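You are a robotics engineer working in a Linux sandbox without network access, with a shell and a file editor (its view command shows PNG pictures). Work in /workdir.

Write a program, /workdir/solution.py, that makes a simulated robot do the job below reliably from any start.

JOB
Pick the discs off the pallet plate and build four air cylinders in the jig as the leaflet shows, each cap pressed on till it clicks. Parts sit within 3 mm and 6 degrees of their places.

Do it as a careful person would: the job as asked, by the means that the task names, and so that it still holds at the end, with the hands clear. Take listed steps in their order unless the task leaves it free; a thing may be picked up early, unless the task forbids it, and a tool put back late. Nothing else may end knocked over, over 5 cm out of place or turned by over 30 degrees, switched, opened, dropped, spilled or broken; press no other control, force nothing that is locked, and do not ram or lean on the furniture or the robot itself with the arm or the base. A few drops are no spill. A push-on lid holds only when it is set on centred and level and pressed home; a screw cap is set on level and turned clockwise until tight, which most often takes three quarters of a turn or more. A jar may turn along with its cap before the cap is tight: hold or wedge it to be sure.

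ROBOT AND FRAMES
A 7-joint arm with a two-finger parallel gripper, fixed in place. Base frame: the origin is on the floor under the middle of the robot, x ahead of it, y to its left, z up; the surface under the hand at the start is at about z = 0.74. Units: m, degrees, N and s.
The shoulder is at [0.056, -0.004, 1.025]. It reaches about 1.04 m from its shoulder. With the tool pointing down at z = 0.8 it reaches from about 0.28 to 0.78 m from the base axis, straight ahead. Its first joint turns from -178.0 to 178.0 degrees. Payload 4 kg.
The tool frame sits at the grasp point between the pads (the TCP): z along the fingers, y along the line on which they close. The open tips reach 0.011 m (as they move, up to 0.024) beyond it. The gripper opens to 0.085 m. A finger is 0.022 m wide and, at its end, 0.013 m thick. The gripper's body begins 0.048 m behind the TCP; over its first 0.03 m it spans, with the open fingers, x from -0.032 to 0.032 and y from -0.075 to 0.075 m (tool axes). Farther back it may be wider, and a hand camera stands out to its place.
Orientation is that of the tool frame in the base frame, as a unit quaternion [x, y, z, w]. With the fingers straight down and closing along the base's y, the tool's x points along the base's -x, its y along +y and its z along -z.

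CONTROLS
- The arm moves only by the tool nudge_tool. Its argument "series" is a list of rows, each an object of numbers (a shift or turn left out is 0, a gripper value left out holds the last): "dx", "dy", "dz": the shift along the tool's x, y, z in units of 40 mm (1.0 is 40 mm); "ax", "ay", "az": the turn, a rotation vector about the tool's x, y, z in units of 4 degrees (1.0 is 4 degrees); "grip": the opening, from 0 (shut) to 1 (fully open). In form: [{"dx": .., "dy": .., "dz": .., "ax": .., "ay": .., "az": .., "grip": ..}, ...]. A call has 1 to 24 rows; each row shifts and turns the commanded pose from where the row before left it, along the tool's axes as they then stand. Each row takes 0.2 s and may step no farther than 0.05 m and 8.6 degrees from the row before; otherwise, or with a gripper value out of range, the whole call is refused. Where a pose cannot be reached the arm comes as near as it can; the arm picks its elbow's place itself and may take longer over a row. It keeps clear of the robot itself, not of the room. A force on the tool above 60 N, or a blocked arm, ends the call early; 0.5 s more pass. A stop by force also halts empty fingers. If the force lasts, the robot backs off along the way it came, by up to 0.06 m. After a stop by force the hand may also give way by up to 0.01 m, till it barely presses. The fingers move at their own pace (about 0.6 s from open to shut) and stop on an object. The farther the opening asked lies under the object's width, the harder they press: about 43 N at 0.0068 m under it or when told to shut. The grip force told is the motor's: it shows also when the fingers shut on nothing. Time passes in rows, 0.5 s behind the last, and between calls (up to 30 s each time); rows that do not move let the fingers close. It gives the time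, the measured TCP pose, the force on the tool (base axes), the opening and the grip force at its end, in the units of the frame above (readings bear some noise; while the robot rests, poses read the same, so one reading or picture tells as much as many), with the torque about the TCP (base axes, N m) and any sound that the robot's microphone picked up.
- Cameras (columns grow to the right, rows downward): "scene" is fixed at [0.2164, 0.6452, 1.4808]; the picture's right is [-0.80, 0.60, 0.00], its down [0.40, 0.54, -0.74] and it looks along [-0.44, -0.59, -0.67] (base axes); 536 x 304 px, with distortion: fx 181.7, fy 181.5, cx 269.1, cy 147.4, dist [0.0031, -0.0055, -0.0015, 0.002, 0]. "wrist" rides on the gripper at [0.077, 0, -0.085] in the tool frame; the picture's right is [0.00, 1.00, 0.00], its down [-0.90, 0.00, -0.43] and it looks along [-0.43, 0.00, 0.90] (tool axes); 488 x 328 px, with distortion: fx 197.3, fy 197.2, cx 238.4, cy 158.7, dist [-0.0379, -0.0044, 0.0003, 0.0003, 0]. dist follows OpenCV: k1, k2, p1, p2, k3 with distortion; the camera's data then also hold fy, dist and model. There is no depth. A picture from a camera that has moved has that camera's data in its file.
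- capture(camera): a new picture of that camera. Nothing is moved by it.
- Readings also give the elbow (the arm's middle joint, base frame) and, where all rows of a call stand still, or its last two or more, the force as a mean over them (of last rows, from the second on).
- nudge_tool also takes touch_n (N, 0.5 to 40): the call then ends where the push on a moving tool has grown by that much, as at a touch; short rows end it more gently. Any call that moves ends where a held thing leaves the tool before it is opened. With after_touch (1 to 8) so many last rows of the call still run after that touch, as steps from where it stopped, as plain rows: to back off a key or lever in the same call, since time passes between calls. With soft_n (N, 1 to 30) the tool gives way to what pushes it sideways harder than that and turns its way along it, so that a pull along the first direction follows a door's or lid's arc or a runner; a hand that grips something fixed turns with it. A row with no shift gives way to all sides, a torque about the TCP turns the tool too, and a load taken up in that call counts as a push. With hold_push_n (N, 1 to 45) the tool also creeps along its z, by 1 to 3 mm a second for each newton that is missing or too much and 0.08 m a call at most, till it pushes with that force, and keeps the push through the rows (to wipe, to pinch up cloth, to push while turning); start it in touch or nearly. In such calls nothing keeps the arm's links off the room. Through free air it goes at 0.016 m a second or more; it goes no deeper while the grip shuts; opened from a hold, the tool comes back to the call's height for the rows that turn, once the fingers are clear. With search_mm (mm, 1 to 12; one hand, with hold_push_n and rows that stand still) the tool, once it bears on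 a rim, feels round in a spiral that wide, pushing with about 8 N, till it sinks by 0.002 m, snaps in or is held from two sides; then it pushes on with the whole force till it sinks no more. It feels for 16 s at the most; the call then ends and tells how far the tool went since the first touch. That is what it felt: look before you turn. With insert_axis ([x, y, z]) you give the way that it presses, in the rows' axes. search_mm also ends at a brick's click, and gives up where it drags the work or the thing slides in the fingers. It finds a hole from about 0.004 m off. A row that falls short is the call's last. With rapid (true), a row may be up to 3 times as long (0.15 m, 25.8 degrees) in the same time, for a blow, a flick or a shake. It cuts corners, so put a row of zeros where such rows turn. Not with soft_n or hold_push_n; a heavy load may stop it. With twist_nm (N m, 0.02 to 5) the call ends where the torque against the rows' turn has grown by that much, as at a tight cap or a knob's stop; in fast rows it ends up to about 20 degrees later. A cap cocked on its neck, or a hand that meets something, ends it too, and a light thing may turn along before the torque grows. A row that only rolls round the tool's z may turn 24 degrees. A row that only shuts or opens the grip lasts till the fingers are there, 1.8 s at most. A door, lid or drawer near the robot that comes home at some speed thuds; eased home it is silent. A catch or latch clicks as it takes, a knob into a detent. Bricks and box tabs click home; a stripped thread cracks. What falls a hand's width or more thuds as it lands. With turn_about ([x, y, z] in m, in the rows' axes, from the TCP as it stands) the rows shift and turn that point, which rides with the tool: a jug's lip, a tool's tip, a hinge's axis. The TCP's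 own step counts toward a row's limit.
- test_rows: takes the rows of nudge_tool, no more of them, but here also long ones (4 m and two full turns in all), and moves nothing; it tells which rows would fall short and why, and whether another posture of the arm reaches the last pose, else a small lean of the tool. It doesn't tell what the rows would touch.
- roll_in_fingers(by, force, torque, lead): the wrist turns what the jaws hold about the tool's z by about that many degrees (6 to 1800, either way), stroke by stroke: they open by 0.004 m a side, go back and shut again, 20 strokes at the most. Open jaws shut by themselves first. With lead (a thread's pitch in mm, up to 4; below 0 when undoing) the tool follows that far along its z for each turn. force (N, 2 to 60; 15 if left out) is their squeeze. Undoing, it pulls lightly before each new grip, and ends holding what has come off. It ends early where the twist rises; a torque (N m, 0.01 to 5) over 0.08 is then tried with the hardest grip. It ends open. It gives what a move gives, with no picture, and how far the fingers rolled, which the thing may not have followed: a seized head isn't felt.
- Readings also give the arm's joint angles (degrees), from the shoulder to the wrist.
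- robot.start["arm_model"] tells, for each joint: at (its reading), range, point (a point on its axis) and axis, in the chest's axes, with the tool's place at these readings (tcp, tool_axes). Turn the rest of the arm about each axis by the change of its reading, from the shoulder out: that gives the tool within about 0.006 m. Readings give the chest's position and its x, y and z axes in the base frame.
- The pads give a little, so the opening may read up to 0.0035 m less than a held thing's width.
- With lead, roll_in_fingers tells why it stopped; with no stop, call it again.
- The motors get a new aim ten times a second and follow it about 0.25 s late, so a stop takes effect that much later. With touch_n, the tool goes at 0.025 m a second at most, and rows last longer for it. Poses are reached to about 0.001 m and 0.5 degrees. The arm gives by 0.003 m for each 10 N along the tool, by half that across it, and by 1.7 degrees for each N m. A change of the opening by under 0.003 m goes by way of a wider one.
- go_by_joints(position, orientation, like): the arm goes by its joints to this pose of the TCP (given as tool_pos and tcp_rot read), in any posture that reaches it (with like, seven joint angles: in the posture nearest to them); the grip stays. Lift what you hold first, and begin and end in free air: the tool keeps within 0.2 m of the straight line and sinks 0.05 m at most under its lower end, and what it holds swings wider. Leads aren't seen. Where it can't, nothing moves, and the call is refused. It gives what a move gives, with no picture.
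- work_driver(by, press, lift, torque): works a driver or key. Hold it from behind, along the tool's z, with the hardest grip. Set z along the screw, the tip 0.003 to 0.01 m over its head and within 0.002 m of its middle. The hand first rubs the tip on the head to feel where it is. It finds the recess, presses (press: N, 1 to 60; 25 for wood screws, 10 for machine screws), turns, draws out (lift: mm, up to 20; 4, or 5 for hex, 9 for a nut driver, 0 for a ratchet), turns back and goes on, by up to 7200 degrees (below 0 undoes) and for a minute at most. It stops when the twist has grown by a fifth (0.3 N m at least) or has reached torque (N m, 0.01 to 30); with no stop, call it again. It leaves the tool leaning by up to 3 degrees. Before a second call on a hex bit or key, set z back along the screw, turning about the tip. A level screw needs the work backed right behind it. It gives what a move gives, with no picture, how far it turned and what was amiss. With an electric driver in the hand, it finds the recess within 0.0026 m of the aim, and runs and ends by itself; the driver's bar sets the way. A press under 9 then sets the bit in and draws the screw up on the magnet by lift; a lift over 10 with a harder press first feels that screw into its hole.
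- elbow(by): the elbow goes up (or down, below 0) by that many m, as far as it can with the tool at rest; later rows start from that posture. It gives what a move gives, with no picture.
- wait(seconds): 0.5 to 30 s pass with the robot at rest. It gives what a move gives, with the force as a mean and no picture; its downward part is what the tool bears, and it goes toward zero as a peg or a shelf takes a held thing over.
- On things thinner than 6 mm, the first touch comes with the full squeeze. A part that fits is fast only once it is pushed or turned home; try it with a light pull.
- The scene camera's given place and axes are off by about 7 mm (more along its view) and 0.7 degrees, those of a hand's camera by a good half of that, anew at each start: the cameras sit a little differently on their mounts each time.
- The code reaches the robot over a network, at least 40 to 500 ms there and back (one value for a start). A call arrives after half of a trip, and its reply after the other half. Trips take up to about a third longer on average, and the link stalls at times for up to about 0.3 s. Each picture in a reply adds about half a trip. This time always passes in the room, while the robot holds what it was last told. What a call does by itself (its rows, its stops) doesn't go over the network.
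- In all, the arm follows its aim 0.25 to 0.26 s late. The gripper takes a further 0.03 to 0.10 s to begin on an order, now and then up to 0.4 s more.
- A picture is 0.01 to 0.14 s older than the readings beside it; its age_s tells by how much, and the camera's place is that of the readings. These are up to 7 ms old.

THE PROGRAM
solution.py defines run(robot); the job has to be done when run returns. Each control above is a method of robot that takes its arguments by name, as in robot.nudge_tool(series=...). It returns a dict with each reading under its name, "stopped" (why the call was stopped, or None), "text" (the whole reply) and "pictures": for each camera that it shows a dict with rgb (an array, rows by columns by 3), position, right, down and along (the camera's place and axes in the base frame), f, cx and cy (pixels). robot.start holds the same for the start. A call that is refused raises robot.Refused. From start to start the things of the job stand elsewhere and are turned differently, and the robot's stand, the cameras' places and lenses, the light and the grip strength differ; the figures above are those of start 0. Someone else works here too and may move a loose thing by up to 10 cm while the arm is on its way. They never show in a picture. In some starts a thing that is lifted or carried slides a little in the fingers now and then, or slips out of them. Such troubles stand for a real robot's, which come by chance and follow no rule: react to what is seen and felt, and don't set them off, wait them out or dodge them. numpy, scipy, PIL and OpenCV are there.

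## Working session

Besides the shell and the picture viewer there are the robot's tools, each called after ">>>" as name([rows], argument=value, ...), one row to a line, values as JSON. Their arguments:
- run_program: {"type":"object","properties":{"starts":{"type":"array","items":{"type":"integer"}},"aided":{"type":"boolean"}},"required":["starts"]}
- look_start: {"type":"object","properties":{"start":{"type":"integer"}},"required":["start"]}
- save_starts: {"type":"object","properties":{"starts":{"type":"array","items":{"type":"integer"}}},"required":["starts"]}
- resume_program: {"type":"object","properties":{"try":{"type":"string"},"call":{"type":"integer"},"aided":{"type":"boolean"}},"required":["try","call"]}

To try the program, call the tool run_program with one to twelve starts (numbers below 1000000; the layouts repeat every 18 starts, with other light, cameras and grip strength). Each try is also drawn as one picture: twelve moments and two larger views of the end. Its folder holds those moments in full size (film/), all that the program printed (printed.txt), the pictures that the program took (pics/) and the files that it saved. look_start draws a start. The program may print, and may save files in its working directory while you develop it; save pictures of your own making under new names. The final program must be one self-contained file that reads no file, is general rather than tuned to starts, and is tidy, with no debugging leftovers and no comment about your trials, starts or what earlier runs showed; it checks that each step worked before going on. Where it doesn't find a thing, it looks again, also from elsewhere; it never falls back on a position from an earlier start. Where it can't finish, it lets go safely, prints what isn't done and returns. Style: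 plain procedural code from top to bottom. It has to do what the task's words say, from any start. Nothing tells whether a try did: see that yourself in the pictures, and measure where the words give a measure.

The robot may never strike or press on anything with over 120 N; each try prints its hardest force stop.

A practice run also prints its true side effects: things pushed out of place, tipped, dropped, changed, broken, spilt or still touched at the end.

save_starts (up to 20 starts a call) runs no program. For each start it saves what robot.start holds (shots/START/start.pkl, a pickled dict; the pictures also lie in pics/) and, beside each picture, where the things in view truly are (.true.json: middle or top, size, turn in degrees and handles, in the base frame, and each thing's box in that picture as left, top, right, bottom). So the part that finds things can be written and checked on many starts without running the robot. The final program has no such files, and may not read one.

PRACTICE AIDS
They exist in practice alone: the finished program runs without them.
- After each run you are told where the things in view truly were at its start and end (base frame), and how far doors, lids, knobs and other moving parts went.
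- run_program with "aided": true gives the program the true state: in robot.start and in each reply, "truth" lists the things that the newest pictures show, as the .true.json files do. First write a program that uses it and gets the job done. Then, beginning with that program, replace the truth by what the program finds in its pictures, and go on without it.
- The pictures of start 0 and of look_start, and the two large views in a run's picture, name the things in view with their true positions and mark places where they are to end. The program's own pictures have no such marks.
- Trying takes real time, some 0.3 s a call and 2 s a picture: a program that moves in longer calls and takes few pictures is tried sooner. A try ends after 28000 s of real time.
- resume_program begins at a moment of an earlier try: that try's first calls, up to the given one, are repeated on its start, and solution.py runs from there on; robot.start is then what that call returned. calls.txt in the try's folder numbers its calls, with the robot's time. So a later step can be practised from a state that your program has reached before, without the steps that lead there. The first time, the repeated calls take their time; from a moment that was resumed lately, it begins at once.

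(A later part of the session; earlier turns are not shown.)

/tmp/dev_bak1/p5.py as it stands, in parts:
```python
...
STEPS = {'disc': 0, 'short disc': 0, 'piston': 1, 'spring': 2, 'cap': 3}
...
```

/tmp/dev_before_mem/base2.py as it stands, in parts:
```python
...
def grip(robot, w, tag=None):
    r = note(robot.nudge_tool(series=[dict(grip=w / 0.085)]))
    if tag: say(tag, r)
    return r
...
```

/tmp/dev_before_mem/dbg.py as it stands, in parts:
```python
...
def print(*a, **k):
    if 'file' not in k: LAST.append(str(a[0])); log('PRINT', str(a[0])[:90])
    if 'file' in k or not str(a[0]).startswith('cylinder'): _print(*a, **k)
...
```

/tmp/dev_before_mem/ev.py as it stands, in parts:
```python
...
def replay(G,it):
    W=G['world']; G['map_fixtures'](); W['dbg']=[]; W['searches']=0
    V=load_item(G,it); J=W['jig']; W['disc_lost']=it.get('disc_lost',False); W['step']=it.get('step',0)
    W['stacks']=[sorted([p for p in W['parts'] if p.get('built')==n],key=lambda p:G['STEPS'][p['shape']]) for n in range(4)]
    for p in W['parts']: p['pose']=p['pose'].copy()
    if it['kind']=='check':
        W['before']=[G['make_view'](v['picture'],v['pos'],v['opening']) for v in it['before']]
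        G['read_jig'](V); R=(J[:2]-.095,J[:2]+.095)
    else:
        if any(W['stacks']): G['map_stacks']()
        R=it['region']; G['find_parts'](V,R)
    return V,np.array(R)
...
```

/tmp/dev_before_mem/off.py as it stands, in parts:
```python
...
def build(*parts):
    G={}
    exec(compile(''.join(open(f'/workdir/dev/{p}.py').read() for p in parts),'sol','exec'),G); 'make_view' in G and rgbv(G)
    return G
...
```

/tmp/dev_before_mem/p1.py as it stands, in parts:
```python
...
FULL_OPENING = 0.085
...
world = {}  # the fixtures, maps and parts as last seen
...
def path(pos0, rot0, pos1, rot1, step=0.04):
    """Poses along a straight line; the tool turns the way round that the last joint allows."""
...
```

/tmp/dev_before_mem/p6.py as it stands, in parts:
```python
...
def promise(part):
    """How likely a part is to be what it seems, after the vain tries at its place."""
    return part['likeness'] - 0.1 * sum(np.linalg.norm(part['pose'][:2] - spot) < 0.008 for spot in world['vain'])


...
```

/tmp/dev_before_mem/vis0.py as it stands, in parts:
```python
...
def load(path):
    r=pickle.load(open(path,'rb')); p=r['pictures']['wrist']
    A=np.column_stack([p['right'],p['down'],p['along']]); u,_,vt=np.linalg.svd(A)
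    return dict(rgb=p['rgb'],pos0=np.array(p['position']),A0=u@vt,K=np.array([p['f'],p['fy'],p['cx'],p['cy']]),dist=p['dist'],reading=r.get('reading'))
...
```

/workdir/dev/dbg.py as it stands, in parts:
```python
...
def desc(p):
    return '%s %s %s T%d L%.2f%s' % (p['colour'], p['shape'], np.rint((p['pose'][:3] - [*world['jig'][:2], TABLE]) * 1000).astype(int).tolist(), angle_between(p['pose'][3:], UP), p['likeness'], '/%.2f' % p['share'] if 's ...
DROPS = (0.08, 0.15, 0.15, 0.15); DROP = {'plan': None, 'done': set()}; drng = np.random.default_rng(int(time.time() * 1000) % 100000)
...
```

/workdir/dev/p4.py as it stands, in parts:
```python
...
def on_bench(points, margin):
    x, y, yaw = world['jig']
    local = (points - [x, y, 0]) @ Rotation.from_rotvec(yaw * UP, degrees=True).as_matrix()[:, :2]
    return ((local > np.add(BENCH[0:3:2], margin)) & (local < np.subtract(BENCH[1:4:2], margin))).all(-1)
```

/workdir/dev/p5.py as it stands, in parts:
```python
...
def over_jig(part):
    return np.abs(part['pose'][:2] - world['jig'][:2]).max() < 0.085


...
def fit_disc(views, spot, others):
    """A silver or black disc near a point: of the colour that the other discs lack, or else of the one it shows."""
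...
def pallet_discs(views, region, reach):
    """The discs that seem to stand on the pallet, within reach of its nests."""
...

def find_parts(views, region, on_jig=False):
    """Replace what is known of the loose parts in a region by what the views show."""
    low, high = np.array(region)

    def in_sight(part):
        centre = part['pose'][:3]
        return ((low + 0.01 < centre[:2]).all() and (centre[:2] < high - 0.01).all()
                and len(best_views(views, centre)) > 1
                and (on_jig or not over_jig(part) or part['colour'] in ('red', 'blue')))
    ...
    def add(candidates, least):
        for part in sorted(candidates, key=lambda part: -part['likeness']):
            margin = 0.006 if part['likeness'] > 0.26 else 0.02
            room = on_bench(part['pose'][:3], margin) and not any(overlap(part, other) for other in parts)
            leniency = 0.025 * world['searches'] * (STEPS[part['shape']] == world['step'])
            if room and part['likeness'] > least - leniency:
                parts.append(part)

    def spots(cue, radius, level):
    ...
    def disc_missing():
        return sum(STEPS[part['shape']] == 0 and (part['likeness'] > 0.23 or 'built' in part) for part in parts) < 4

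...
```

```bash
cd /workdir; sort -k2 -n /tmp/mem.log | tail -1; pkill -f "seq 1 1500"; ls runs/037_start215/pics | grep png | head -30 | tr '\n' ' '; head -70 runs/037_start215/calls.txt | awk '{printf "%s:%s ",$1,$4}'
```

```text
20:00:19 2648 1338
000_scene.png 000_wrist.png 005_wrist.png 009_wrist.png 012_wrist.png 016_wrist.png 019_wrist.png 023_wrist.png 026_wrist.png 030_wrist.png 035_wrist.png 039_wrist.png 042_wrist.png 046_wrist.png 051_wrist.png 055_wrist.png 060_wrist.png 065_wrist.png 068_wrist.png 072_wrist.png 075_wrist.png 083_wrist.png 086_wrist.png 1000_wrist.png 1003_wrist.png 1006_wrist.png 1009_wrist.png 1012_wrist.png 1015_wrist.png 1018_wrist.png 1:go_by_joints 2:nudge_tool 3:wait 4:capture 5:nudge_tool 6:wait 7:capture 8:nudge_tool 9:wait 10:capture 11:nudge_tool 12:wait 13:capture 14:nudge_tool 15:wait 16:capture 17:nudge_tool 18:wait 19:capture 20:nudge_tool 21:wait 22:capture 23:nudge_tool 24:wait 25:capture 26:nudge_tool 27:nudge_tool 28:wait 29:capture 30:nudge_tool 31:wait 32:capture 33:nudge_tool 34:wait 35:capture 36:nudge_tool 37:wait 38:capture 39:elbow 40:nudge_tool 41:wait 42:capture 43:nudge_tool 44:wait 45:capture 46:elbow 47:nudge_tool 48:wait 49:capture 50:elbow 51:nudge_tool 52:wait 53:capture 54:nudge_tool 55:wait 56:capture 57:nudge_tool 58:wait 59:capture 60:nudge_tool 61:wait 62:capture 63:nudge_tool 64:elbow 65:nudge_tool 66:nudge_tool 67:wait 68:capture 69:nudge_tool 70:wait 
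```

View /workdir/runs/037_start215/film.png

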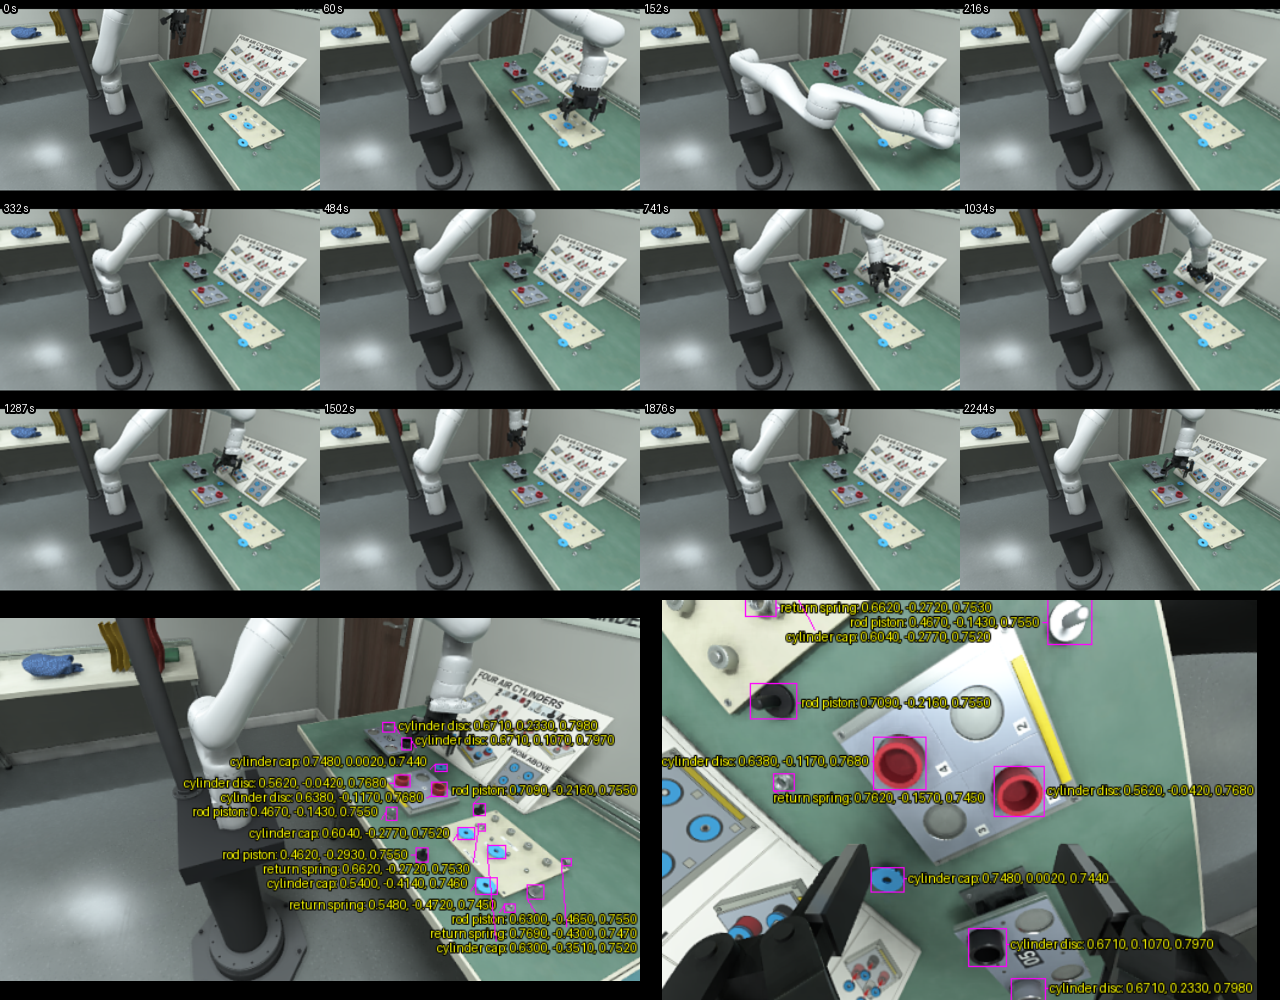

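```bash
cd /workdir && cat > dev/rep.py <<'E'
# load a plain run's pictures as views
import sys; sys.path.insert(0,'/workdir/dev')
from off import *
import cv2
def load_pics(run,upto=9999):
    out=[]
    for f in sorted(glob.glob(f'/workdir/runs/{run}/pics/*_wrist.png'),key=lambda f:int(os.path.basename(f).split('_')[0])):
        n=int(os.path.basename(f).split('_')[0])
        if n>upto: break
        p=json.load(open(f[:-4]+'.json')); p={k:(np.array(v) if isinstance(v,list) else v) for k,v in p.items()}
        p['rgb']=cv2.imread(f)[...,::-1].copy(); p['n']=n; out.append(p)
    return out
def setup(G,P):
    G['arm'].clear(); G['world'].clear(); A=G['arm']
    G['world'].update(parts=[],stacks=[[] for _ in range(4)],vain=[],step=0,searches=0,disc_lost=False)
    A['mount_rot']=np.array([[0,1,0],[-0.9026,0,-0.4305],[-0.4305,0,0.9026]]).T
    A['mount_pos']=A['mount_rot'].T@np.array([0.077,0,-0.085]); A['mount_error']=np.zeros(6)
def view_of(G,p):
    ax=G['camera_axes'](p); return G['make_view'](p,p['position']-ax@G['arm']['mount_pos'],0.085)
E
cat > dev/t61.py <<'E'
import sys; sys.path.insert(0,'/workdir/dev')
from rep import *
G=build('p1','p2','p3','p4','p5','p6','p7'); W=G['world']
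P=load_pics(sys.argv[1],80); setup(G,P)
for p in P: print(p['n'],p['position'],p['along'])
V=[view_of(G,p) for p in P[1:]]
for v in V[:4]: print(G['find_fixture']([v],G['JIG_LOOK'],([0.3,-0.35,-30],[0.85,0.35,30])))
E
python dev/t61.py 037_start215
```

```text
0 [0.37   0.1094 1.1222] [ 0.4302  0.0009 -0.9027]
5 [ 0.4809 -0.1277  1.1346] [-0.0046  0.4278 -0.9039]
9 [0.4808 0.0255 1.134 ] [ 0.0033 -0.4278 -0.9038]
12 [0.6037 0.0348 0.9984] [-0.0024 -0.427  -0.9042]
16 [ 0.5826 -0.0017  0.9266] [ 0.1112 -0.4155 -0.9028]
19 [ 0.6607 -0.0244  0.9264] [-0.301  -0.3044 -0.9037]
23 [ 0.685  -0.0834  0.9266] [-0.4287 -0.0002 -0.9034]
26 [ 0.6604 -0.184   0.9982] [-0.2147  0.3738 -0.9023]
30 [ 0.5594 -0.1528  0.9263] [ 0.2158  0.3733 -0.9022]
35 [ 0.5726 -0.358   0.9454] [-0.0039 -0.647  -0.7626]
39 [ 0.5705 -0.2632  0.981 ] [ 0.0056 -0.4306 -0.9025]
42 [ 0.5508 -0.1128  0.9801] [ 0.0024 -0.4299 -0.9029]
46 [ 0.5712 -0.0419  0.9885] [-0.0019  0.0799 -0.9968]
51 [0.6297 0.3063 0.9801] [ 0.0011 -0.4302 -0.9028]
55 [ 0.6994 -0.0845  0.9715] [-0.0013  0.4316 -0.902 ]
60 [ 0.6986 -0.1217  0.9817] [ 0.001  -0.3308 -0.9437]
65 [ 0.6492 -0.2545  0.9793] [ 0.0035 -0.0795 -0.9969]
68 [ 0.6503 -0.394   0.9795] [-0.0001 -0.0783 -0.9969]
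72 [ 0.7948 -0.338   0.9787] [ 0.0722 -0.0427 -0.9965]
75 [ 0.7344 -0.5319  0.9539] [ 0.5686 -0.     -0.8226]
(array([ 0.5987, -0.0846, -0.0996]), np.float32(0.654793))
(array([ 0.6063, -0.079 ,  0.3658]), np.float32(0.63038397))
(array([ 0.6037, -0.0828,  0.2727]), np.float32(0.4913044))
(array([ 0.6012, -0.0784,  0.0408]), np.float32(0.42223865))
```

```bash
cd /workdir && cat > dev/t61.py <<'E'
import sys; sys.path.insert(0,'/workdir/dev')
from rep import *
G=build('p1','p2','p3','p4','p5','p6','p7'); W=G['world']
P=load_pics(sys.argv[1],80); setup(G,P)
V=[view_of(G,p) for p in P[1:14]]
W['jig']=G['find_fixture'](V[:2],G['JIG_LOOK'],([0.3,-0.35,-30],[0.85,0.35,30]))[0]; G['map_fixtures']()
V=V[2:]; print(G['calibrate'](V[:6]),W['jig'],G['arm']['mount_error']); jig=W['jig']
around = jig - [0.3, 0.6, 30], jig + [0.4, 0.6, 30]
for k in range(4):
    print('tray',*G['find_fixture'](V,G['TRAY_LOOK'],around),'pallet',*G['find_fixture'](V,G['PALLET_LOOK'],around),'leaflet',*G['find_fixture'](V,G['LEAFLET_LOOK'],(jig + [0.1, -0.3, -20], jig + [0.35, 0.3, 20])))
E
python dev/t61.py 037_start215; cat dev/lay.py | head -30
```

```text
True [ 0.6003 -0.0816 -0.2224] [-0.0043 -0.0019  0.0102 -0.0038  0.0012 -0.0002]
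tray [ 0.655  -0.3408 -0.1518] 0.7185462 pallet [0.6403 0.1693 0.0081] 0.70775545 leaflet [ 0.8089 -0.063   2.9597] 0.7719202
tray [ 0.655  -0.3408 -0.1508] 0.7185486 pallet [0.6403 0.1694 0.0297] 0.7077354 leaflet [ 0.8089 -0.0631  2.9873] 0.77195144
tray [ 0.655  -0.3407 -0.1613] 0.7186224 pallet [0.6403 0.1694 0.0115] 0.70775026 leaflet [ 0.8089 -0.0632  2.9945] 0.77193224
tray [ 0.655  -0.3407 -0.1667] 0.7186136 pallet [0.6403 0.1694 0.0182] 0.70770043 leaflet [ 0.8089 -0.0632  2.9858] 0.7719672
import re,ast
L=open('v/log.txt').read().split('--- ')[1:]
LAY={}
for blk in L:
    lines=blk.strip().split('\n'); n=lines[0]; D=[]; o=[]
    for l in lines[1:]:
        m=re.match(r"\s*\('([a-z ]+)', \(([^)]*)\)\) \[([^\]]*)\] (\S+) (\S+) \[([^\]]*)\]",l)
        if not m: continue
        nm=m.group(1); p=[float(x) for x in m.group(2).split(',')]
        if 'disc' in nm: D.append(p)
        elif len(nm.split())>1 and nm.split()[1] in('cap','piston','spring'): o.append((nm.split()[1][0],p,m.group(5)))
    if not D: print(n,'no discs'); continue
    J=(min(d[0] for d in D)-0.009,min(d[1] for d in D)-0.187)
    LAY[n]=J,o
    if __name__=='__main__': print(n,'J(%.2f,%.2f)'%J,' '.join('%s(%d,%d,%d%s)'%(k,(p[0]-J[0])*1e3,(p[1]-J[1])*1e3,(p[2]-.74)*1e3,'' if t=='0' else ',T'+t) for k,p,t in o))
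```

```bash
cd /workdir && cat >> dev/rep.py <<'E'
def replay_survey(G,run,nhome=2):
    W=G['world']; P=load_pics(run); setup(G,P)
    V=[view_of(G,p) for p in P[1:nhome+12]]
    W['jig']=G['find_fixture'](V[:nhome],G['JIG_LOOK'],([0.3,-0.35,-30],[0.85,0.35,30]))[0]; G['map_fixtures']()
    V=V[nhome:]; G['calibrate'](V[:6]); jig=W['jig']
    around = jig - [0.3, 0.6, 30], jig + [0.4, 0.6, 30]
    W['tray']=G['find_fixture'](V,G['TRAY_LOOK'],around)[0]; W['pallet']=G['find_fixture'](V,G['PALLET_LOOK'],around)[0]
    W['leaflet']=G['find_fixture'](V,G['LEAFLET_LOOK'],(jig + [0.1, -0.3, -20], jig + [0.35, 0.3, 20]))[0]
    G['map_fixtures']()
    return P,[view_of(G,p) for p in P[1+nhome:nhome+18]]
def show(G):
    for q in G['world']['parts']: print('  ',q['colour'],q['shape'],q['pose'][:3].round(3),'T%d L%.2f'%(G['angle_between'](q['pose'][3:],G['UP']),q['likeness']))
E
cat > dev/t62.py <<'E'
import sys; sys.path.insert(0,'/workdir/dev')
from rep import *
G=build('p1','p2','p3','p4','p5','p6','p7'); W=G['world']
P,V=replay_survey(G,sys.argv[1]); jig=W['jig']; B=G['BENCH']
G['find_parts'](V,(jig[:2] + B[0:3:2], jig[:2] + [B[1], 0.4])); show(G)
pickle.dump(({k:W[k] for k in ('jig','tray','pallet','leaflet','parts')},G['arm']),open('/tmp/s215.pkl','wb'))
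for p in P[20:60]:
    t=(p['position'][2]-0.78)/-p['along'][2]; print(p['n'],p['position'].round(3),(p['position']+t*p['along']).round(3))
E
python dev/t62.py 037_start215
```

```text
   red disc [0.609 0.105 0.799] T0 L0.67
   black short disc [0.671 0.105 0.797] T0 L0.62
   red disc [0.61  0.233 0.799] T0 L0.61
   silver disc [0.672 0.232 0.799] T0 L0.36
   blue cap [0.748 0.001 0.744] T0 L0.50
   blue cap [ 0.631 -0.352  0.752] T0 L0.49
   blue cap [ 0.54  -0.416  0.744] T0 L0.45
   blue cap [ 0.605 -0.278  0.752] T0 L0.42
   black piston [ 0.462 -0.295  0.756] T0 L0.60
   silver spring [ 0.763 -0.158  0.746] T0 L0.56
   black piston [ 0.709 -0.217  0.756] T0 L0.49
   silver piston [ 0.468 -0.145  0.756] T0 L0.49
   silver spring [ 0.664 -0.272  0.754] T0 L0.42
   silver piston [ 0.631 -0.465  0.756] T0 L0.38
   silver spring [ 0.548 -0.472  0.746] T0 L0.38
   silver spring [ 0.77  -0.431  0.746] T0 L0.35
83 [0.68  0.105 0.942] [0.601 0.105 0.78 ]
86 [0.576 0.166 0.943] [0.614 0.098 0.78 ]
105 [0.721 0.154 0.942] [0.666 0.1   0.78 ]
108 [0.67  0.036 0.942] [0.67  0.113 0.78 ]
113 [0.645 0.01  1.003] [0.673 0.113 0.78 ]
118 [0.623 0.193 1.004] [0.676 0.101 0.78 ]
121 [0.759 0.155 1.004] [0.666 0.102 0.78 ]
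129 [ 0.518 -0.406  0.93 ] [ 0.518 -0.534  0.78 ]
132 [ 0.549 -0.291  0.962] [ 0.525 -0.376  0.78 ]
136 [ 0.522 -0.153  0.962] [ 0.522 -0.239  0.78 ]
139 [0.535 0.063 0.963] [ 0.512 -0.021  0.78 ]
142 [0.511 0.274 0.963] [0.533 0.19  0.78 ]
145 [0.512 0.454 0.964] [0.512 0.367 0.78 ]
150 [0.676 0.23  0.93 ] [0.71  0.354 0.78 ]
153 [0.732 0.13  0.98 ] [0.705 0.157 0.78 ]
156 [0.697 0.048 0.969] [0.701 0.034 0.78 ]
161 [ 0.677 -0.259  0.98 ] [ 0.668 -0.223  0.78 ]
164 [ 0.686 -0.28   0.968] [ 0.689 -0.293  0.78 ]
167 [ 0.686 -0.443  0.969] [ 0.69  -0.457  0.78 ]
170 [ 0.798 -0.33   0.97 ] [ 0.81  -0.341  0.78 ]
174 [ 0.776 -0.506  0.972] [ 0.835 -0.54   0.78 ]
178 [0.849 0.349 0.971] [0.917 0.349 0.78 ]
184 [ 0.582 -0.002  0.925] [ 0.6   -0.069  0.78 ]
188 [ 0.685 -0.083  0.926] [ 0.616 -0.083  0.78 ]
191 [ 0.66  -0.184  0.997] [ 0.608 -0.094  0.78 ]
195 [ 0.56  -0.153  0.926] [ 0.595 -0.093  0.78 ]
200 [0.652 0.038 0.941] [0.672 0.112 0.78 ]
203 [0.732 0.139 0.94 ] [0.666 0.101 0.78 ]
207 [0.623 0.192 1.005] [0.676 0.099 0.78 ]
211 [0.645 0.009 1.004] [0.673 0.113 0.78 ]
214 [0.768 0.078 1.004] [0.664 0.105 0.78 ]
219 [ 0.555 -0.35   0.929] [ 0.522 -0.472  0.78 ]
222 [ 0.557 -0.331  0.963] [ 0.514 -0.406  0.78 ]
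225 [ 0.548 -0.148  0.963] [ 0.527 -0.231  0.78 ]
228 [0.49  0.098 0.963] [0.534 0.023 0.78 ]
231 [0.504 0.253 0.964] [0.527 0.169 0.78 ]
235 [0.48  0.465 0.963] [0.502 0.381 0.78 ]
239 [0.674 0.217 0.93 ] [0.707 0.341 0.78 ]
242 [0.702 0.125 0.981] [0.684 0.158 0.78 ]
245 [ 0.709 -0.095  0.981] [ 0.699 -0.058  0.78 ]
```

```bash
cd /workdir && cat > dev/t63.py <<'E'
import sys; sys.path.insert(0,'/workdir/dev')
from rep import *
G=build('p1','p2','p3','p4','p5','p6','p7'); W=G['world']
P=load_pics('037_start215',260); setup(G,P); w,a=pickle.load(open('/tmp/s215.pkl','rb')); W.update(w); G['arm'].update(a); G['map_fixtures']()
by={p['n']:p for p in P}
V=[view_of(G,by[n]) for n in (83,86)]; c=W['parts'][0]['pose'][:2]
G['find_parts'](V,(c-.06,c+.06)); 
d=[q for q in W['parts'] if q['colour']=='red' and q['pose'][1]<0.15][0]; d['pose'][:2]=0.562,-0.042; G['build_in'](d,0)
c=np.array([.671,.105])
for ns,h in (((105,108),.06),((113,118,121),.13)):
    V=[view_of(G,by[n]) for n in ns]
    print([(q['colour'],q['pose'][:3],q['likeness']) for q in G['pallet_discs'](V,(c-h,c+h),0.005)])
    G['find_parts'](V,(c-h,c+h)); W['parts'],all_=[q for q in W['parts'] if q['pose'][1]>-0.1],W['parts']; show(G); W['parts']=all_
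cv2.imwrite('v/a.png',np.vstack([np.hstack([by[n]['rgb'][...,::-1] for n in r]) for r in ((105,108),(113,118))]))
E
python dev/t63.py; sed -n 76,122p runs/037_start215/calls.txt | awk '{printf "%s:%s:%s ",$1,$2,$4}'
```

```text
[('silver', array([0.611 , 0.1052, 0.7985]), np.float64(-0.054811193011181064)), ('black', array([0.6715, 0.1045, 0.797 ]), np.float64(0.42641849150270833))]
   red disc [0.61  0.233 0.799] T0 L0.61
   silver disc [0.672 0.232 0.799] T0 L0.36
   blue cap [0.748 0.001 0.744] T0 L0.50
   red disc [ 0.562 -0.042  0.768] T0 L0.53
   black short disc [0.671 0.104 0.797] T0 L0.43
[('silver', array([0.6107, 0.1042, 0.7985]), np.float64(-0.016789130250227945)), ('red', array([0.6101, 0.2311, 0.7985]), np.float64(0.7156583894830693)), ('black', array([0.6719, 0.1054, 0.797 ]), np.float64(0.4975172862085752)), ('silver', array([0.6712, 0.2302, 0.7985]), np.float64(0.3272337137474295))]
   red disc [0.61  0.233 0.799] T0 L0.61
   silver disc [0.672 0.232 0.799] T0 L0.36
   red disc [ 0.562 -0.042  0.768] T0 L0.53
   black short disc [0.672 0.105 0.797] T0 L0.50
   blue cap [0.749 0.001 0.744] T0 L0.49
76:180.6:nudge_tool 77:181.6:nudge_tool 78:182.7:nudge_tool 79:184.5:nudge_tool 80:186.0:nudge_tool 81:190.6:nudge_tool 82:191.6:nudge_tool 83:192.8:nudge_tool 84:194.1:nudge_tool 85:195.9:nudge_tool 86:197.0:wait 87:197.1:capture 88:201.5:nudge_tool 89:202.6:wait 90:202.7:capture 91:204.8:elbow 92:206.6:nudge_tool 93:207.7:wait 94:207.8:capture 95:213.7:nudge_tool 96:215.1:nudge_tool 97:216.3:wait 98:216.4:capture 99:219.6:nudge_tool 100:220.7:wait 101:220.8:capture 102:226.3:nudge_tool 103:227.5:nudge_tool 104:228.8:nudge_tool 105:229.6:nudge_tool 106:234.6:nudge_tool 107:235.7:wait 108:235.8:capture 109:238.5:nudge_tool 110:239.6:wait 111:239.8:capture 112:241.7:nudge_tool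 113:242.8:wait 114:242.9:capture 115:245.1:nudge_tool 116:246.3:wait 117:246.4:capture 118:248.5:nudge_tool 119:249.6:wait 120:249.7:capture 121:252.5:nudge_tool 122:253.6:wait 
```

View /workdir/v/a.png

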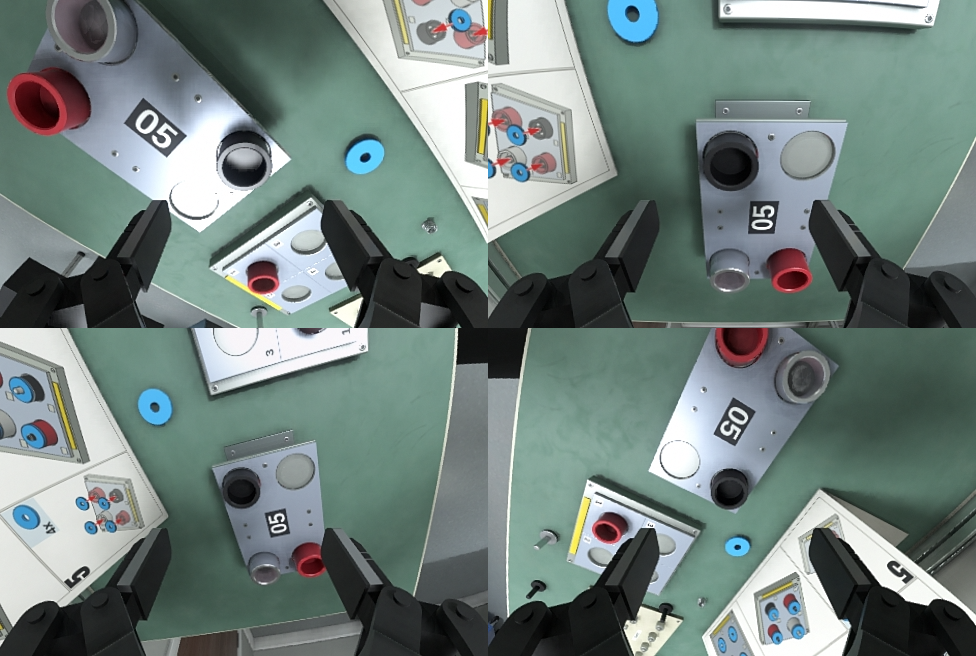

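```bash
cd /workdir && cat > dev/t64.py <<'E'
import sys; sys.path.insert(0,'/workdir/dev')
from rep import *
G=build('p1','p2','p3','p4','p5','p6','p7'); W=G['world']
P=load_pics('037_start215',260); setup(G,P); w,a=pickle.load(open('/tmp/s215.pkl','rb')); W.update(w); G['arm'].update(a); G['map_fixtures']()
V=[view_of(G,p) for p in P[3:20]]; jig=W['jig']; B=G['BENCH']
f=G['fit_disc']
def fd(views,spot,others):
    r=f(views,spot,others); print('   cand',spot.round(3),len(views),r['colour'],r['pose'].round(3),round(r['likeness'],2)); return r
G['fit_disc']=fd
st=G['stains']
def s2(views,cue,solids,region,radius,level):
    r=list(st(views,cue,solids,region,radius,level))
    if radius==0.02: print(cue,level,[(a[:2].round(3).tolist(),round(float(b),2)) for a,b in r])
    return r if radius==0.02 else []
G['stains']=s2
for seed in range(int(sys.argv[1]),int(sys.argv[2])):
    G['rng']=np.random.default_rng(seed); W['parts']=[]
    G['find_parts'](V,(jig[:2] + B[0:3:2], jig[:2] + [B[1], 0.4])); W['parts']=[q for q in W['parts'] if 'disc' in q['shape']]; show(G)
E
python dev/t64.py 0 2
```

```text
blue 0.005 [([0.75, 0.0], 0.81), ([0.632, -0.354], 0.7), ([0.54, -0.42], 0.58), ([0.604, -0.28], 0.57)]
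red 0.018 []
odd 0.021 [([0.406, -0.598], 0.8), ([0.41, 0.248], 0.75), ([1.01, -0.262], 0.75), ([0.996, -0.624], 0.74), ([0.41, 0.198], 0.73), ([0.408, -0.468], 0.71), ([0.41, -0.006], 0.71), ([0.41, 0.046], 0.7), ([0.408, -0.134], 0.69), ([0.408, -0.196], 0.69), ([0.408, -0.298], 0.69), ([0.408, -0.35], 0.68), ([0.408, -0.082], 0.67), ([0.41, 0.106], 0.67), ([0.706, -0.214], 0.64), ([0.472, -0.29], 0.64), ([0.628, -0.456], 0.58), ([1.002, -0.526], 0.56), ([0.786, -0.616], 0.55), ([0.484, -0.614], 0.51), ([0.514, -0.614], 0.51), ([0.664, -0.612], 0.5), ([0.612, -0.612], 0.49), ([0.48, -0.14], 0.48), ([0.864, -0.624], 0.44), ([0.76, -0.424], 0.42), ([0.554, -0.462], 0.4), ([0.754, -0.156], 0.32), ([0.66, -0.266], 0.31)]
   cand [ 1.01  -0.262  0.761] 2 silver [ 1.009 -0.275  0.762  0.564 -0.042  0.825] 0.26
   cand [ 0.408 -0.468  0.761] 3 silver [ 0.402 -0.477  0.763  0.758  0.001 -0.653] 0.22
   cand [ 0.41  -0.006  0.761] 4 silver [ 0.4   -0.003  0.764  0.822  0.004 -0.57 ] 0.28
   cand [0.41  0.046 0.761] 4 silver [ 0.4    0.038  0.764  0.819 -0.004 -0.574] 0.27
   cand [ 0.408 -0.134  0.761] 4 silver [ 0.402 -0.128  0.763  0.766  0.038 -0.642] 0.2
   cand [ 0.408 -0.196  0.761] 4 silver [ 0.403 -0.204  0.763  0.753  0.032 -0.657] 0.14
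   cand [ 0.408 -0.298  0.761] 4 silver [ 0.405 -0.295  0.763  0.686  0.031 -0.727] 0.15
   cand [ 0.408 -0.35   0.761] 4 silver [ 0.405 -0.365  0.763  0.682  0.028 -0.731] 0.14
   cand [ 0.408 -0.082  0.761] 4 silver [ 0.398 -0.088  0.764  0.842  0.009 -0.54 ] 0.24
   cand [0.41  0.106 0.761] 4 silver [ 0.4    0.14   0.764  0.81  -0.018 -0.586] 0.23
   cand [ 0.706 -0.214  0.761] 4 silver [ 0.707 -0.214  0.761 -0.944  0.317 -0.09 ] 0.13
   cand [ 0.472 -0.29   0.761] 4 silver [ 0.464 -0.28   0.762  0.613 -0.765  0.197] 0.15
   red disc [0.609 0.105 0.799] T0 L0.67
   black short disc [0.671 0.105 0.797] T0 L0.62
   red disc [0.61  0.232 0.799] T0 L0.61
   silver disc [0.672 0.232 0.799] T0 L0.36
   silver disc [ 0.707 -0.214  0.761] T95 L0.19
blue 0.005 [([0.75, 0.0], 0.81), ([0.632, -0.354], 0.7), ([0.54, -0.42], 0.58), ([0.604, -0.28], 0.57)]
red 0.018 []
odd 0.021 [([0.406, -0.598], 0.8), ([0.41, 0.248], 0.75), ([1.01, -0.262], 0.75), ([0.996, -0.624], 0.74), ([0.41, 0.198], 0.73), ([0.408, -0.468], 0.71), ([0.41, -0.006], 0.71), ([0.41, 0.046], 0.7), ([0.408, -0.134], 0.69), ([0.408, -0.196], 0.69), ([0.408, -0.298], 0.69), ([0.408, -0.35], 0.68), ([0.408, -0.082], 0.67), ([0.41, 0.106], 0.67), ([0.706, -0.214], 0.64), ([0.472, -0.29], 0.64), ([0.628, -0.456], 0.58), ([1.002, -0.526], 0.56), ([0.786, -0.616], 0.55), ([0.484, -0.614], 0.51), ([0.514, -0.614], 0.51), ([0.664, -0.612], 0.5), ([0.612, -0.612], 0.49), ([0.48, -0.14], 0.48), ([0.864, -0.624], 0.44), ([0.76, -0.424], 0.42), ([0.554, -0.462], 0.4), ([0.754, -0.156], 0.32), ([0.66, -0.266], 0.31)]
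   cand [ 1.01  -0.262  0.761] 2 silver [ 1.033 -0.259  0.759 -0.065 -0.391  0.918] 0.25
   cand [ 0.408 -0.468  0.761] 3 silver [ 0.402 -0.46   0.763  0.754  0.012 -0.657] 0.18
   cand [ 0.41  -0.006  0.761] 4 silver [ 0.399 -0.003  0.764  0.823  0.009 -0.568] 0.28
   cand [0.41  0.046 0.761] 4 silver [ 0.399  0.012  0.764  0.821  0.014 -0.57 ] 0.26
   cand [ 0.408 -0.134  0.761] 4 silver [ 0.398 -0.127  0.764  0.848  0.032 -0.53 ] 0.18
   cand [ 0.408 -0.196  0.761] 4 silver [ 0.403 -0.204  0.763  0.753  0.039 -0.657] 0.14
   cand [ 0.408 -0.298  0.761] 4 silver [ 0.405 -0.303  0.763  0.692  0.019 -0.722] 0.17
   cand [ 0.408 -0.35   0.761] 4 silver [ 0.4   -0.343  0.763  0.66   0.004 -0.751] 0.13
   cand [ 0.408 -0.082  0.761] 4 silver [ 0.398 -0.074  0.764  0.84  -0.004 -0.542] 0.26
   cand [0.41  0.106 0.761] 4 silver [ 0.4    0.086  0.764  0.81  -0.027 -0.586] 0.21
   cand [ 0.706 -0.214  0.761] 4 silver [ 0.714 -0.221  0.753  0.     0.     1.   ] 0.09
   cand [ 0.472 -0.29   0.761] 4 silver [ 0.463 -0.281  0.762  0.6   -0.775  0.197] 0.15
   red disc [0.609 0.105 0.799] T0 L0.67
   black short disc [0.671 0.105 0.797] T0 L0.62
   red disc [0.61  0.232 0.799] T0 L0.61
   silver disc [0.672 0.232 0.799] T0 L0.36
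```

```bash
cd /workdir && python - <<'E'
import sys; sys.path.insert(0,'dev'); from sub import sub
sub('p5','''        return sum(STEPS[part['shape']] == 0 and (part['likeness'] > 0.23 or 'built' in part) for part in parts) < 4

    for reach, least in ((0.005, 0.17), (0.045, 0.21)):
        if disc_missing() and (reach < 0.01 or world['disc_lost']):
            add(pallet_discs(views, (low, high), reach), least)
''','''        return sum(STEPS[part['shape']] == 0 and (promise(part) > 0.23 or 'built' in part) for part in parts) < 4

    if world['step'] == 0:
        add(pallet_discs(views, (low, high), 0.005), 0.17)
    if world['disc_lost'] and disc_missing():
        add(pallet_discs(views, (low, high), 0.045), 0.21)
''')
sub('p5','''    if world['step'] == 0:
        discs = [(fit_disc(close, spot, parts), share)
                 for spot, share, close in spots('odd', 0.02, 0.021) if share > 0.58]
''','''    if world['step'] == 0 and (world['searches'] or disc_missing()):
        discs = [(fit_disc(close, spot, parts), share)
                 for spot, share, close in spots('odd', 0.02, 0.021) if share > 0.58 and on_bench(spot, 0.03)]
''')
old='''def promise(part):
    """How likely a part is to be what it seems, after the vain tries at its place."""
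    return part['likeness'] - 0.1 * sum(np.linalg.norm(part['pose'][:2] - spot) < 0.008 for spot in world['vain'])


'''
sub('p6',old,'')
sub('p5','def over_jig(part):',old+'def over_jig(part):')
sub('p6','''    centre = part['pose'][:3]
    grip(robot, FULL_OPENING)
    if over_jig(part):
''','''    centre = part['pose'][:3]
    world['vain'].append(centre[:2])
    grip(robot, FULL_OPENING)
    if over_jig(part):
''')
sub('p6','''    if not alike:
        world['vain'].append(centre[:2])
''','''    if alike:
        world['vain'].pop()
''')
E
grep -n "vain" dev/p*.py dev/ev.py dev/off.py | cut -c1-150; sed -n '/^def find_parts/,/^def changes/p' dev/p5.py
```

```text
dev/p5.py:25:    """How likely a part is to be what it seems, after the vain tries at its place."""
dev/p5.py:26:    return part['likeness'] - 0.1 * sum(np.linalg.norm(part['pose'][:2] - spot) < 0.008 for spot in world['vain'])
dev/p6.py:157:    world['vain'].append(centre[:2])
dev/p6.py:168:        world['vain'].pop()
dev/p6.py:174:    world['vain'].append(part['pose'][:2])
dev/p6.py:178:        world['vain'].pop()
dev/p7.py:284:    world.update(parts=[], stacks=[[] for _ in CYLINDERS], vain=[], step=0, searches=0, disc_lost=False)
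def find_parts(views, region, on_jig=False):
    """Replace what is known of the loose parts in a region by what the views show."""
    low, high = np.array(region)

    def in_sight(part):
        centre = part['pose'][:3]
        return ((low + 0.01 < centre[:2]).all() and (centre[:2] < high - 0.01).all()
                and len(best_views(views, centre)) > 1
                and (on_jig or not over_jig(part) or part['colour'] in ('red', 'blue')))

    parts = [part for part in world['parts'] if 'built' in part or not in_sight(part)]

    def add(candidates, least):
        for part in sorted(candidates, key=lambda part: -part['likeness']):
            margin = 0.006 if part['likeness'] > 0.26 else 0.02
            room = on_bench(part['pose'][:3], margin) and not any(overlap(part, other) for other in parts)
            leniency = 0.025 * world['searches'] * (STEPS[part['shape']] == world['step'])
            if room and part['likeness'] > least - leniency:
                parts.append(part)

    def spots(cue, radius, level):
        if cue == 'odd':
            fixtures = [name for name in world['pieces'] if not (on_jig and name == 'jig')]
            known = [part for part in parts if not (on_jig and 'built' in part)]
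        else:
            fixtures, known = ['leaflet'], [part for part in parts if part['colour'] == cue]
        solids = [piece for name in fixtures for piece in world['pieces'][name]]
        solids += [surface(part)[::7] for part in known]
        return [(spot, share, close) for spot, share in stains(views, cue, solids, region, radius, level)
                if len(close := best_views(views, spot)) > (cue == 'odd')]

    def disc_missing():
        return sum(STEPS[part['shape']] == 0 and (promise(part) > 0.23 or 'built' in part) for part in parts) < 4

    if world['step'] == 0:
        add(pallet_discs(views, (low, high), 0.005), 0.17)
    if world['disc_lost'] and disc_missing():
        add(pallet_discs(views, (low, high), 0.045), 0.21)
    for shape, colour, level in (('cap', 'blue', 0.005), ('disc', 'red', 0.018)):
        add([{**fit_part(shape, colour, close, spot, 0.008), 'colour': colour}
             for spot, _, close in spots(colour, 0.02, level)], 0.22)
    candidates = []
    if world['step'] == 0 and (world['searches'] or disc_missing()):
        discs = [(fit_disc(close, spot, parts), share)
                 for spot, share, close in spots('odd', 0.02, 0.021) if share > 0.58 and on_bench(spot, 0.03)]
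        add([disc for disc, share in discs if share > 0.66], 0.21)
        candidates = [{**disc, 'likeness': disc['likeness'] + 0.06} for disc, _ in discs if abs(disc['pose'][5]) < 0.15]
    for spot, share, close in spots('odd', 0.008, 0.005):
        if np.linalg.norm(placed(PEGS[:, :3], world['tray'])[:, :2] - spot[:2], axis=1).min() < 0.006:
            continue
        piston = fit_part('piston', 'odd', close, spot, 0.008)
        piston['likeness'] += (share - 0.72) / 3
        candidates.append({**piston, 'colour': tint('piston', piston['pose'], close)})
        if share > 0.55 and piston['likeness'] < 0.3:
            spring = fit_part('spring', 'odd', close, spot, 0.005)
            spring['likeness'] += min(share - 0.78, 0) / 2 + 0.06 * (share > 0.76 and piston['likeness'] < 0.08)
            candidates.append({**spring, 'colour': 'silver'})
    add([part for part in candidates if part['colour'] != 'red'], 0.19)
    world['parts'] = parts


def changes(view, earlier):
```

```bash
cd /workdir && sed -i "s/W\['dbg'\]=\[\]; /W['dbg']=[]; W['vain']=[]; /" dev/ev.py && cat > dev/t65.py <<'E'
import sys; sys.path.insert(0,'/workdir/dev')
from rep import *
import collections
G=build('p1','p2','p3','p4','p5','p6','p7'); W=G['world']
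for run in sys.argv[1:]:
    nh=sum(p['position'][2]>1.12 for p in load_pics(run,30)[1:])
    P,V=replay_survey(G,run,nh); jig=W['jig']; B=G['BENCH']; t=time.process_time()
    G['find_parts'](V,(jig[:2] + B[0:3:2], jig[:2] + [B[1], 0.4]))
    C=collections.Counter(q['shape'][-4:] for q in W['parts'])
    print(run,nh,'%.0fs'%(time.process_time()-t),dict(C),' | '.join('%s %s %s T%d L%.2f'%(q['colour'][0],q['shape'][:2],np.rint((q['pose'][:2]-jig[:2])*1e3).astype(int).tolist(),G['angle_between'](q['pose'][3:],G['UP']),q['likeness']) for q in W['parts'] if q['likeness']<0.3 or not G['on_bench'](q['pose'][:3],0.025)),flush=True)
E
export OMP_NUM_THREADS=1 OPENBLAS_NUM_THREADS=1; python dev/t65.py 037_start21{2,3,4,5,6,7} 036_start200 > /tmp/a1.txt 2>&1 & python dev/t65.py 037_start2{18,19,20,21,22,23} 036_start206 036_start207 > /tmp/a2.txt 2>&1; wait; cat /tmp/a1.txt /tmp/a2.txt
```

```text
037_start212 2 35s {'disc': 4, 'cap': 4, 'ring': 5, 'ston': 4} s di [71, 313] T0 L0.29 | s sp [152, -359] T90 L0.20
037_start213 2 32s {'disc': 4, 'cap': 4, 'ston': 4, 'ring': 4} s di [72, 313] T0 L0.27
037_start214 2 35s {'disc': 4, 'cap': 4, 'ston': 4, 'ring': 4} 
037_start215 2 32s {'disc': 4, 'cap': 4, 'ston': 4, 'ring': 4} 
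037_start216 2 32s {'disc': 4, 'cap': 4, 'ston': 4, 'ring': 5} s sp [150, -159] T0 L0.30
037_start217 2 33s {'disc': 4, 'cap': 4, 'ston': 4, 'ring': 4} s di [72, 313] T0 L0.28 | s sp [89, -257] T0 L0.25
036_start200 2 31s {'disc': 4, 'cap': 4, 'ston': 4, 'ring': 4} s di [72, 314] T0 L0.30 | s sp [65, -379] T90 L0.30 | s pi [46, -254] T0 L0.26
037_start218 2 38s {'disc': 4, 'cap': 4, 'ston': 4, 'ring': 4} s pi [46, -255] T0 L0.29
037_start219 2 34s {'disc': 4, 'cap': 4, 'ston': 4, 'ring': 5} s sp [-52, -363] T90 L0.27
037_start220 2 34s {'disc': 4, 'cap': 4, 'ston': 4, 'ring': 4} 
037_start221 2 32s {'disc': 4, 'cap': 4, 'ston': 4, 'ring': 4} 
037_start222 2 38s {'disc': 4, 'cap': 4, 'ston': 4, 'ring': 4} 
037_start223 2 52s {'disc': 4, 'cap': 4, 'ston': 4, 'ring': 4} 
036_start206 2 39s {'disc': 4, 'cap': 4, 'ston': 4, 'ring': 4} s di [72, 313] T0 L0.23
036_start207 2 33s {'disc': 4, 'cap': 4, 'ston': 4, 'ring': 5} s sp [151, -364] T0 L0.21
```

```bash
cd /workdir && cat > dev/t66.py <<'E'
import pickle,glob,numpy as np,sys
np.set_printoptions(suppress=True,precision=2,linewidth=200)
first=True
for f in sorted(sum((glob.glob(f'runs/{r}_*/dump.pkl') for r in sys.argv[1:]),[])):
    D=pickle.load(open(f,'rb')); T=D['dump'][-1]['truth']; J=np.round(D['world']['jig'][:2]-[0,0.02],2); J=np.round(J*20)/20+[0,0.02]
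    if first:
        first=False
        for t in T[:6]: print(t)
    o=[]
    for k,t in enumerate([t for t in T if t['name']=='cylinder cap']):
        c=np.array(t['centre']); s=np.sign(c[:2]-J); lat=(c[:2]-J-s*0.0375)*1e3
        o.append('%s%d z%.1f T%d (%.1f,%.1f)'%('*' if (s<0).all() else ' ',k+1,c[2]*1e3,t['tilt'],*lat))
    print(f.split('/')[1],' | '.join(o))
E
python dev/t66.py 031 034 035; python - <<'E'
import json,glob,collections
C=collections.Counter()
for f in glob.glob('/workdir/shots/*/**/*.true.json',recursive=True):
    d=json.load(open(f)); T=d['things'] if isinstance(d,dict) else d
    for t in T: C[t['name'],str(t.get('size'))]+=1
print(sorted(C.items())[:30])
E
```

```text
{'name': 'cylinder disc', 'centre': [0.487, -0.018, 0.768], 'size': [0.04, 0.04, 0.025], 'yaw': -91.0, 'tilt': 0, 'foot_top_z': [0.756, 0.781]}
{'name': 'rod piston', 'centre': [0.414, 0.057, 0.776], 'size': [0.029, 0.029, 0.031], 'yaw': -12.0, 'tilt': 0, 'foot_top_z': [0.761, 0.792]}
{'name': 'cylinder disc', 'centre': [0.412, -0.018, 0.767], 'size': [0.04, 0.04, 0.022], 'yaw': -90.0, 'tilt': 0, 'foot_top_z': [0.756, 0.778]}
{'name': 'rod piston', 'centre': [0.488, 0.057, 0.776], 'size': [0.029, 0.029, 0.031], 'yaw': 6.0, 'tilt': 0, 'foot_top_z': [0.761, 0.792]}
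{'name': 'cylinder disc', 'centre': [0.488, 0.058, 0.768], 'size': [0.04, 0.04, 0.025], 'yaw': -105.0, 'tilt': 0, 'foot_top_z': [0.756, 0.781]}
{'name': 'rod piston', 'centre': [0.413, -0.018, 0.776], 'size': [0.029, 0.029, 0.031], 'yaw': 174.0, 'tilt': 0, 'foot_top_z': [0.761, 0.792]}
031_start100  1 z781.0 T0 (0.5,0.5) |  2 z781.0 T0 (0.5,0.5) |  3 z781.0 T0 (-0.5,-0.5) | *4 z781.0 T0 (-0.5,-0.5)
031_start101 *1 z781.0 T0 (-1.5,-1.5) |  2 z781.0 T0 (0.5,-0.5) |  3 z766.0 T0 (-51.5,132.5) |  4 z781.0 T0 (0.5,-1.5)
031_start105 *1 z781.0 T0 (0.5,-0.5) |  2 z781.0 T0 (1.5,0.5) |  3 z781.0 T0 (0.5,-0.5) |  4 z781.0 T0 (0.5,-0.5)
[(('cylinder cap', '[0.04, 0.04, 0.008]'), 142), (('cylinder disc', '[0.04, 0.04, 0.022]'), 36), (('cylinder disc', '[0.04, 0.04, 0.025]'), 108), (('leaflet', '[0.42, 0.193, 0.265]'), 2), (('pallet plate', '[0.115, 0.185, 0.044]'), 12), (('return spring', '[0.015, 0.015, 0.011]'), 114), (('rod piston', '[0.029, 0.029, 0.031]'), 144)]Traceback (most recent call last):
  File "/workdir/dev/t66.py", line 5, in <module>
    D=pickle.load(open(f,'rb')); T=D['dump'][-1]['truth']; J=np.round(D['world']['jig'][:2]-[0,0.02],2); J=np.round(J*20)/20+[0,0.02]
                                   ~~~~~~~~~^^^^
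IndexError: list index out of range
```

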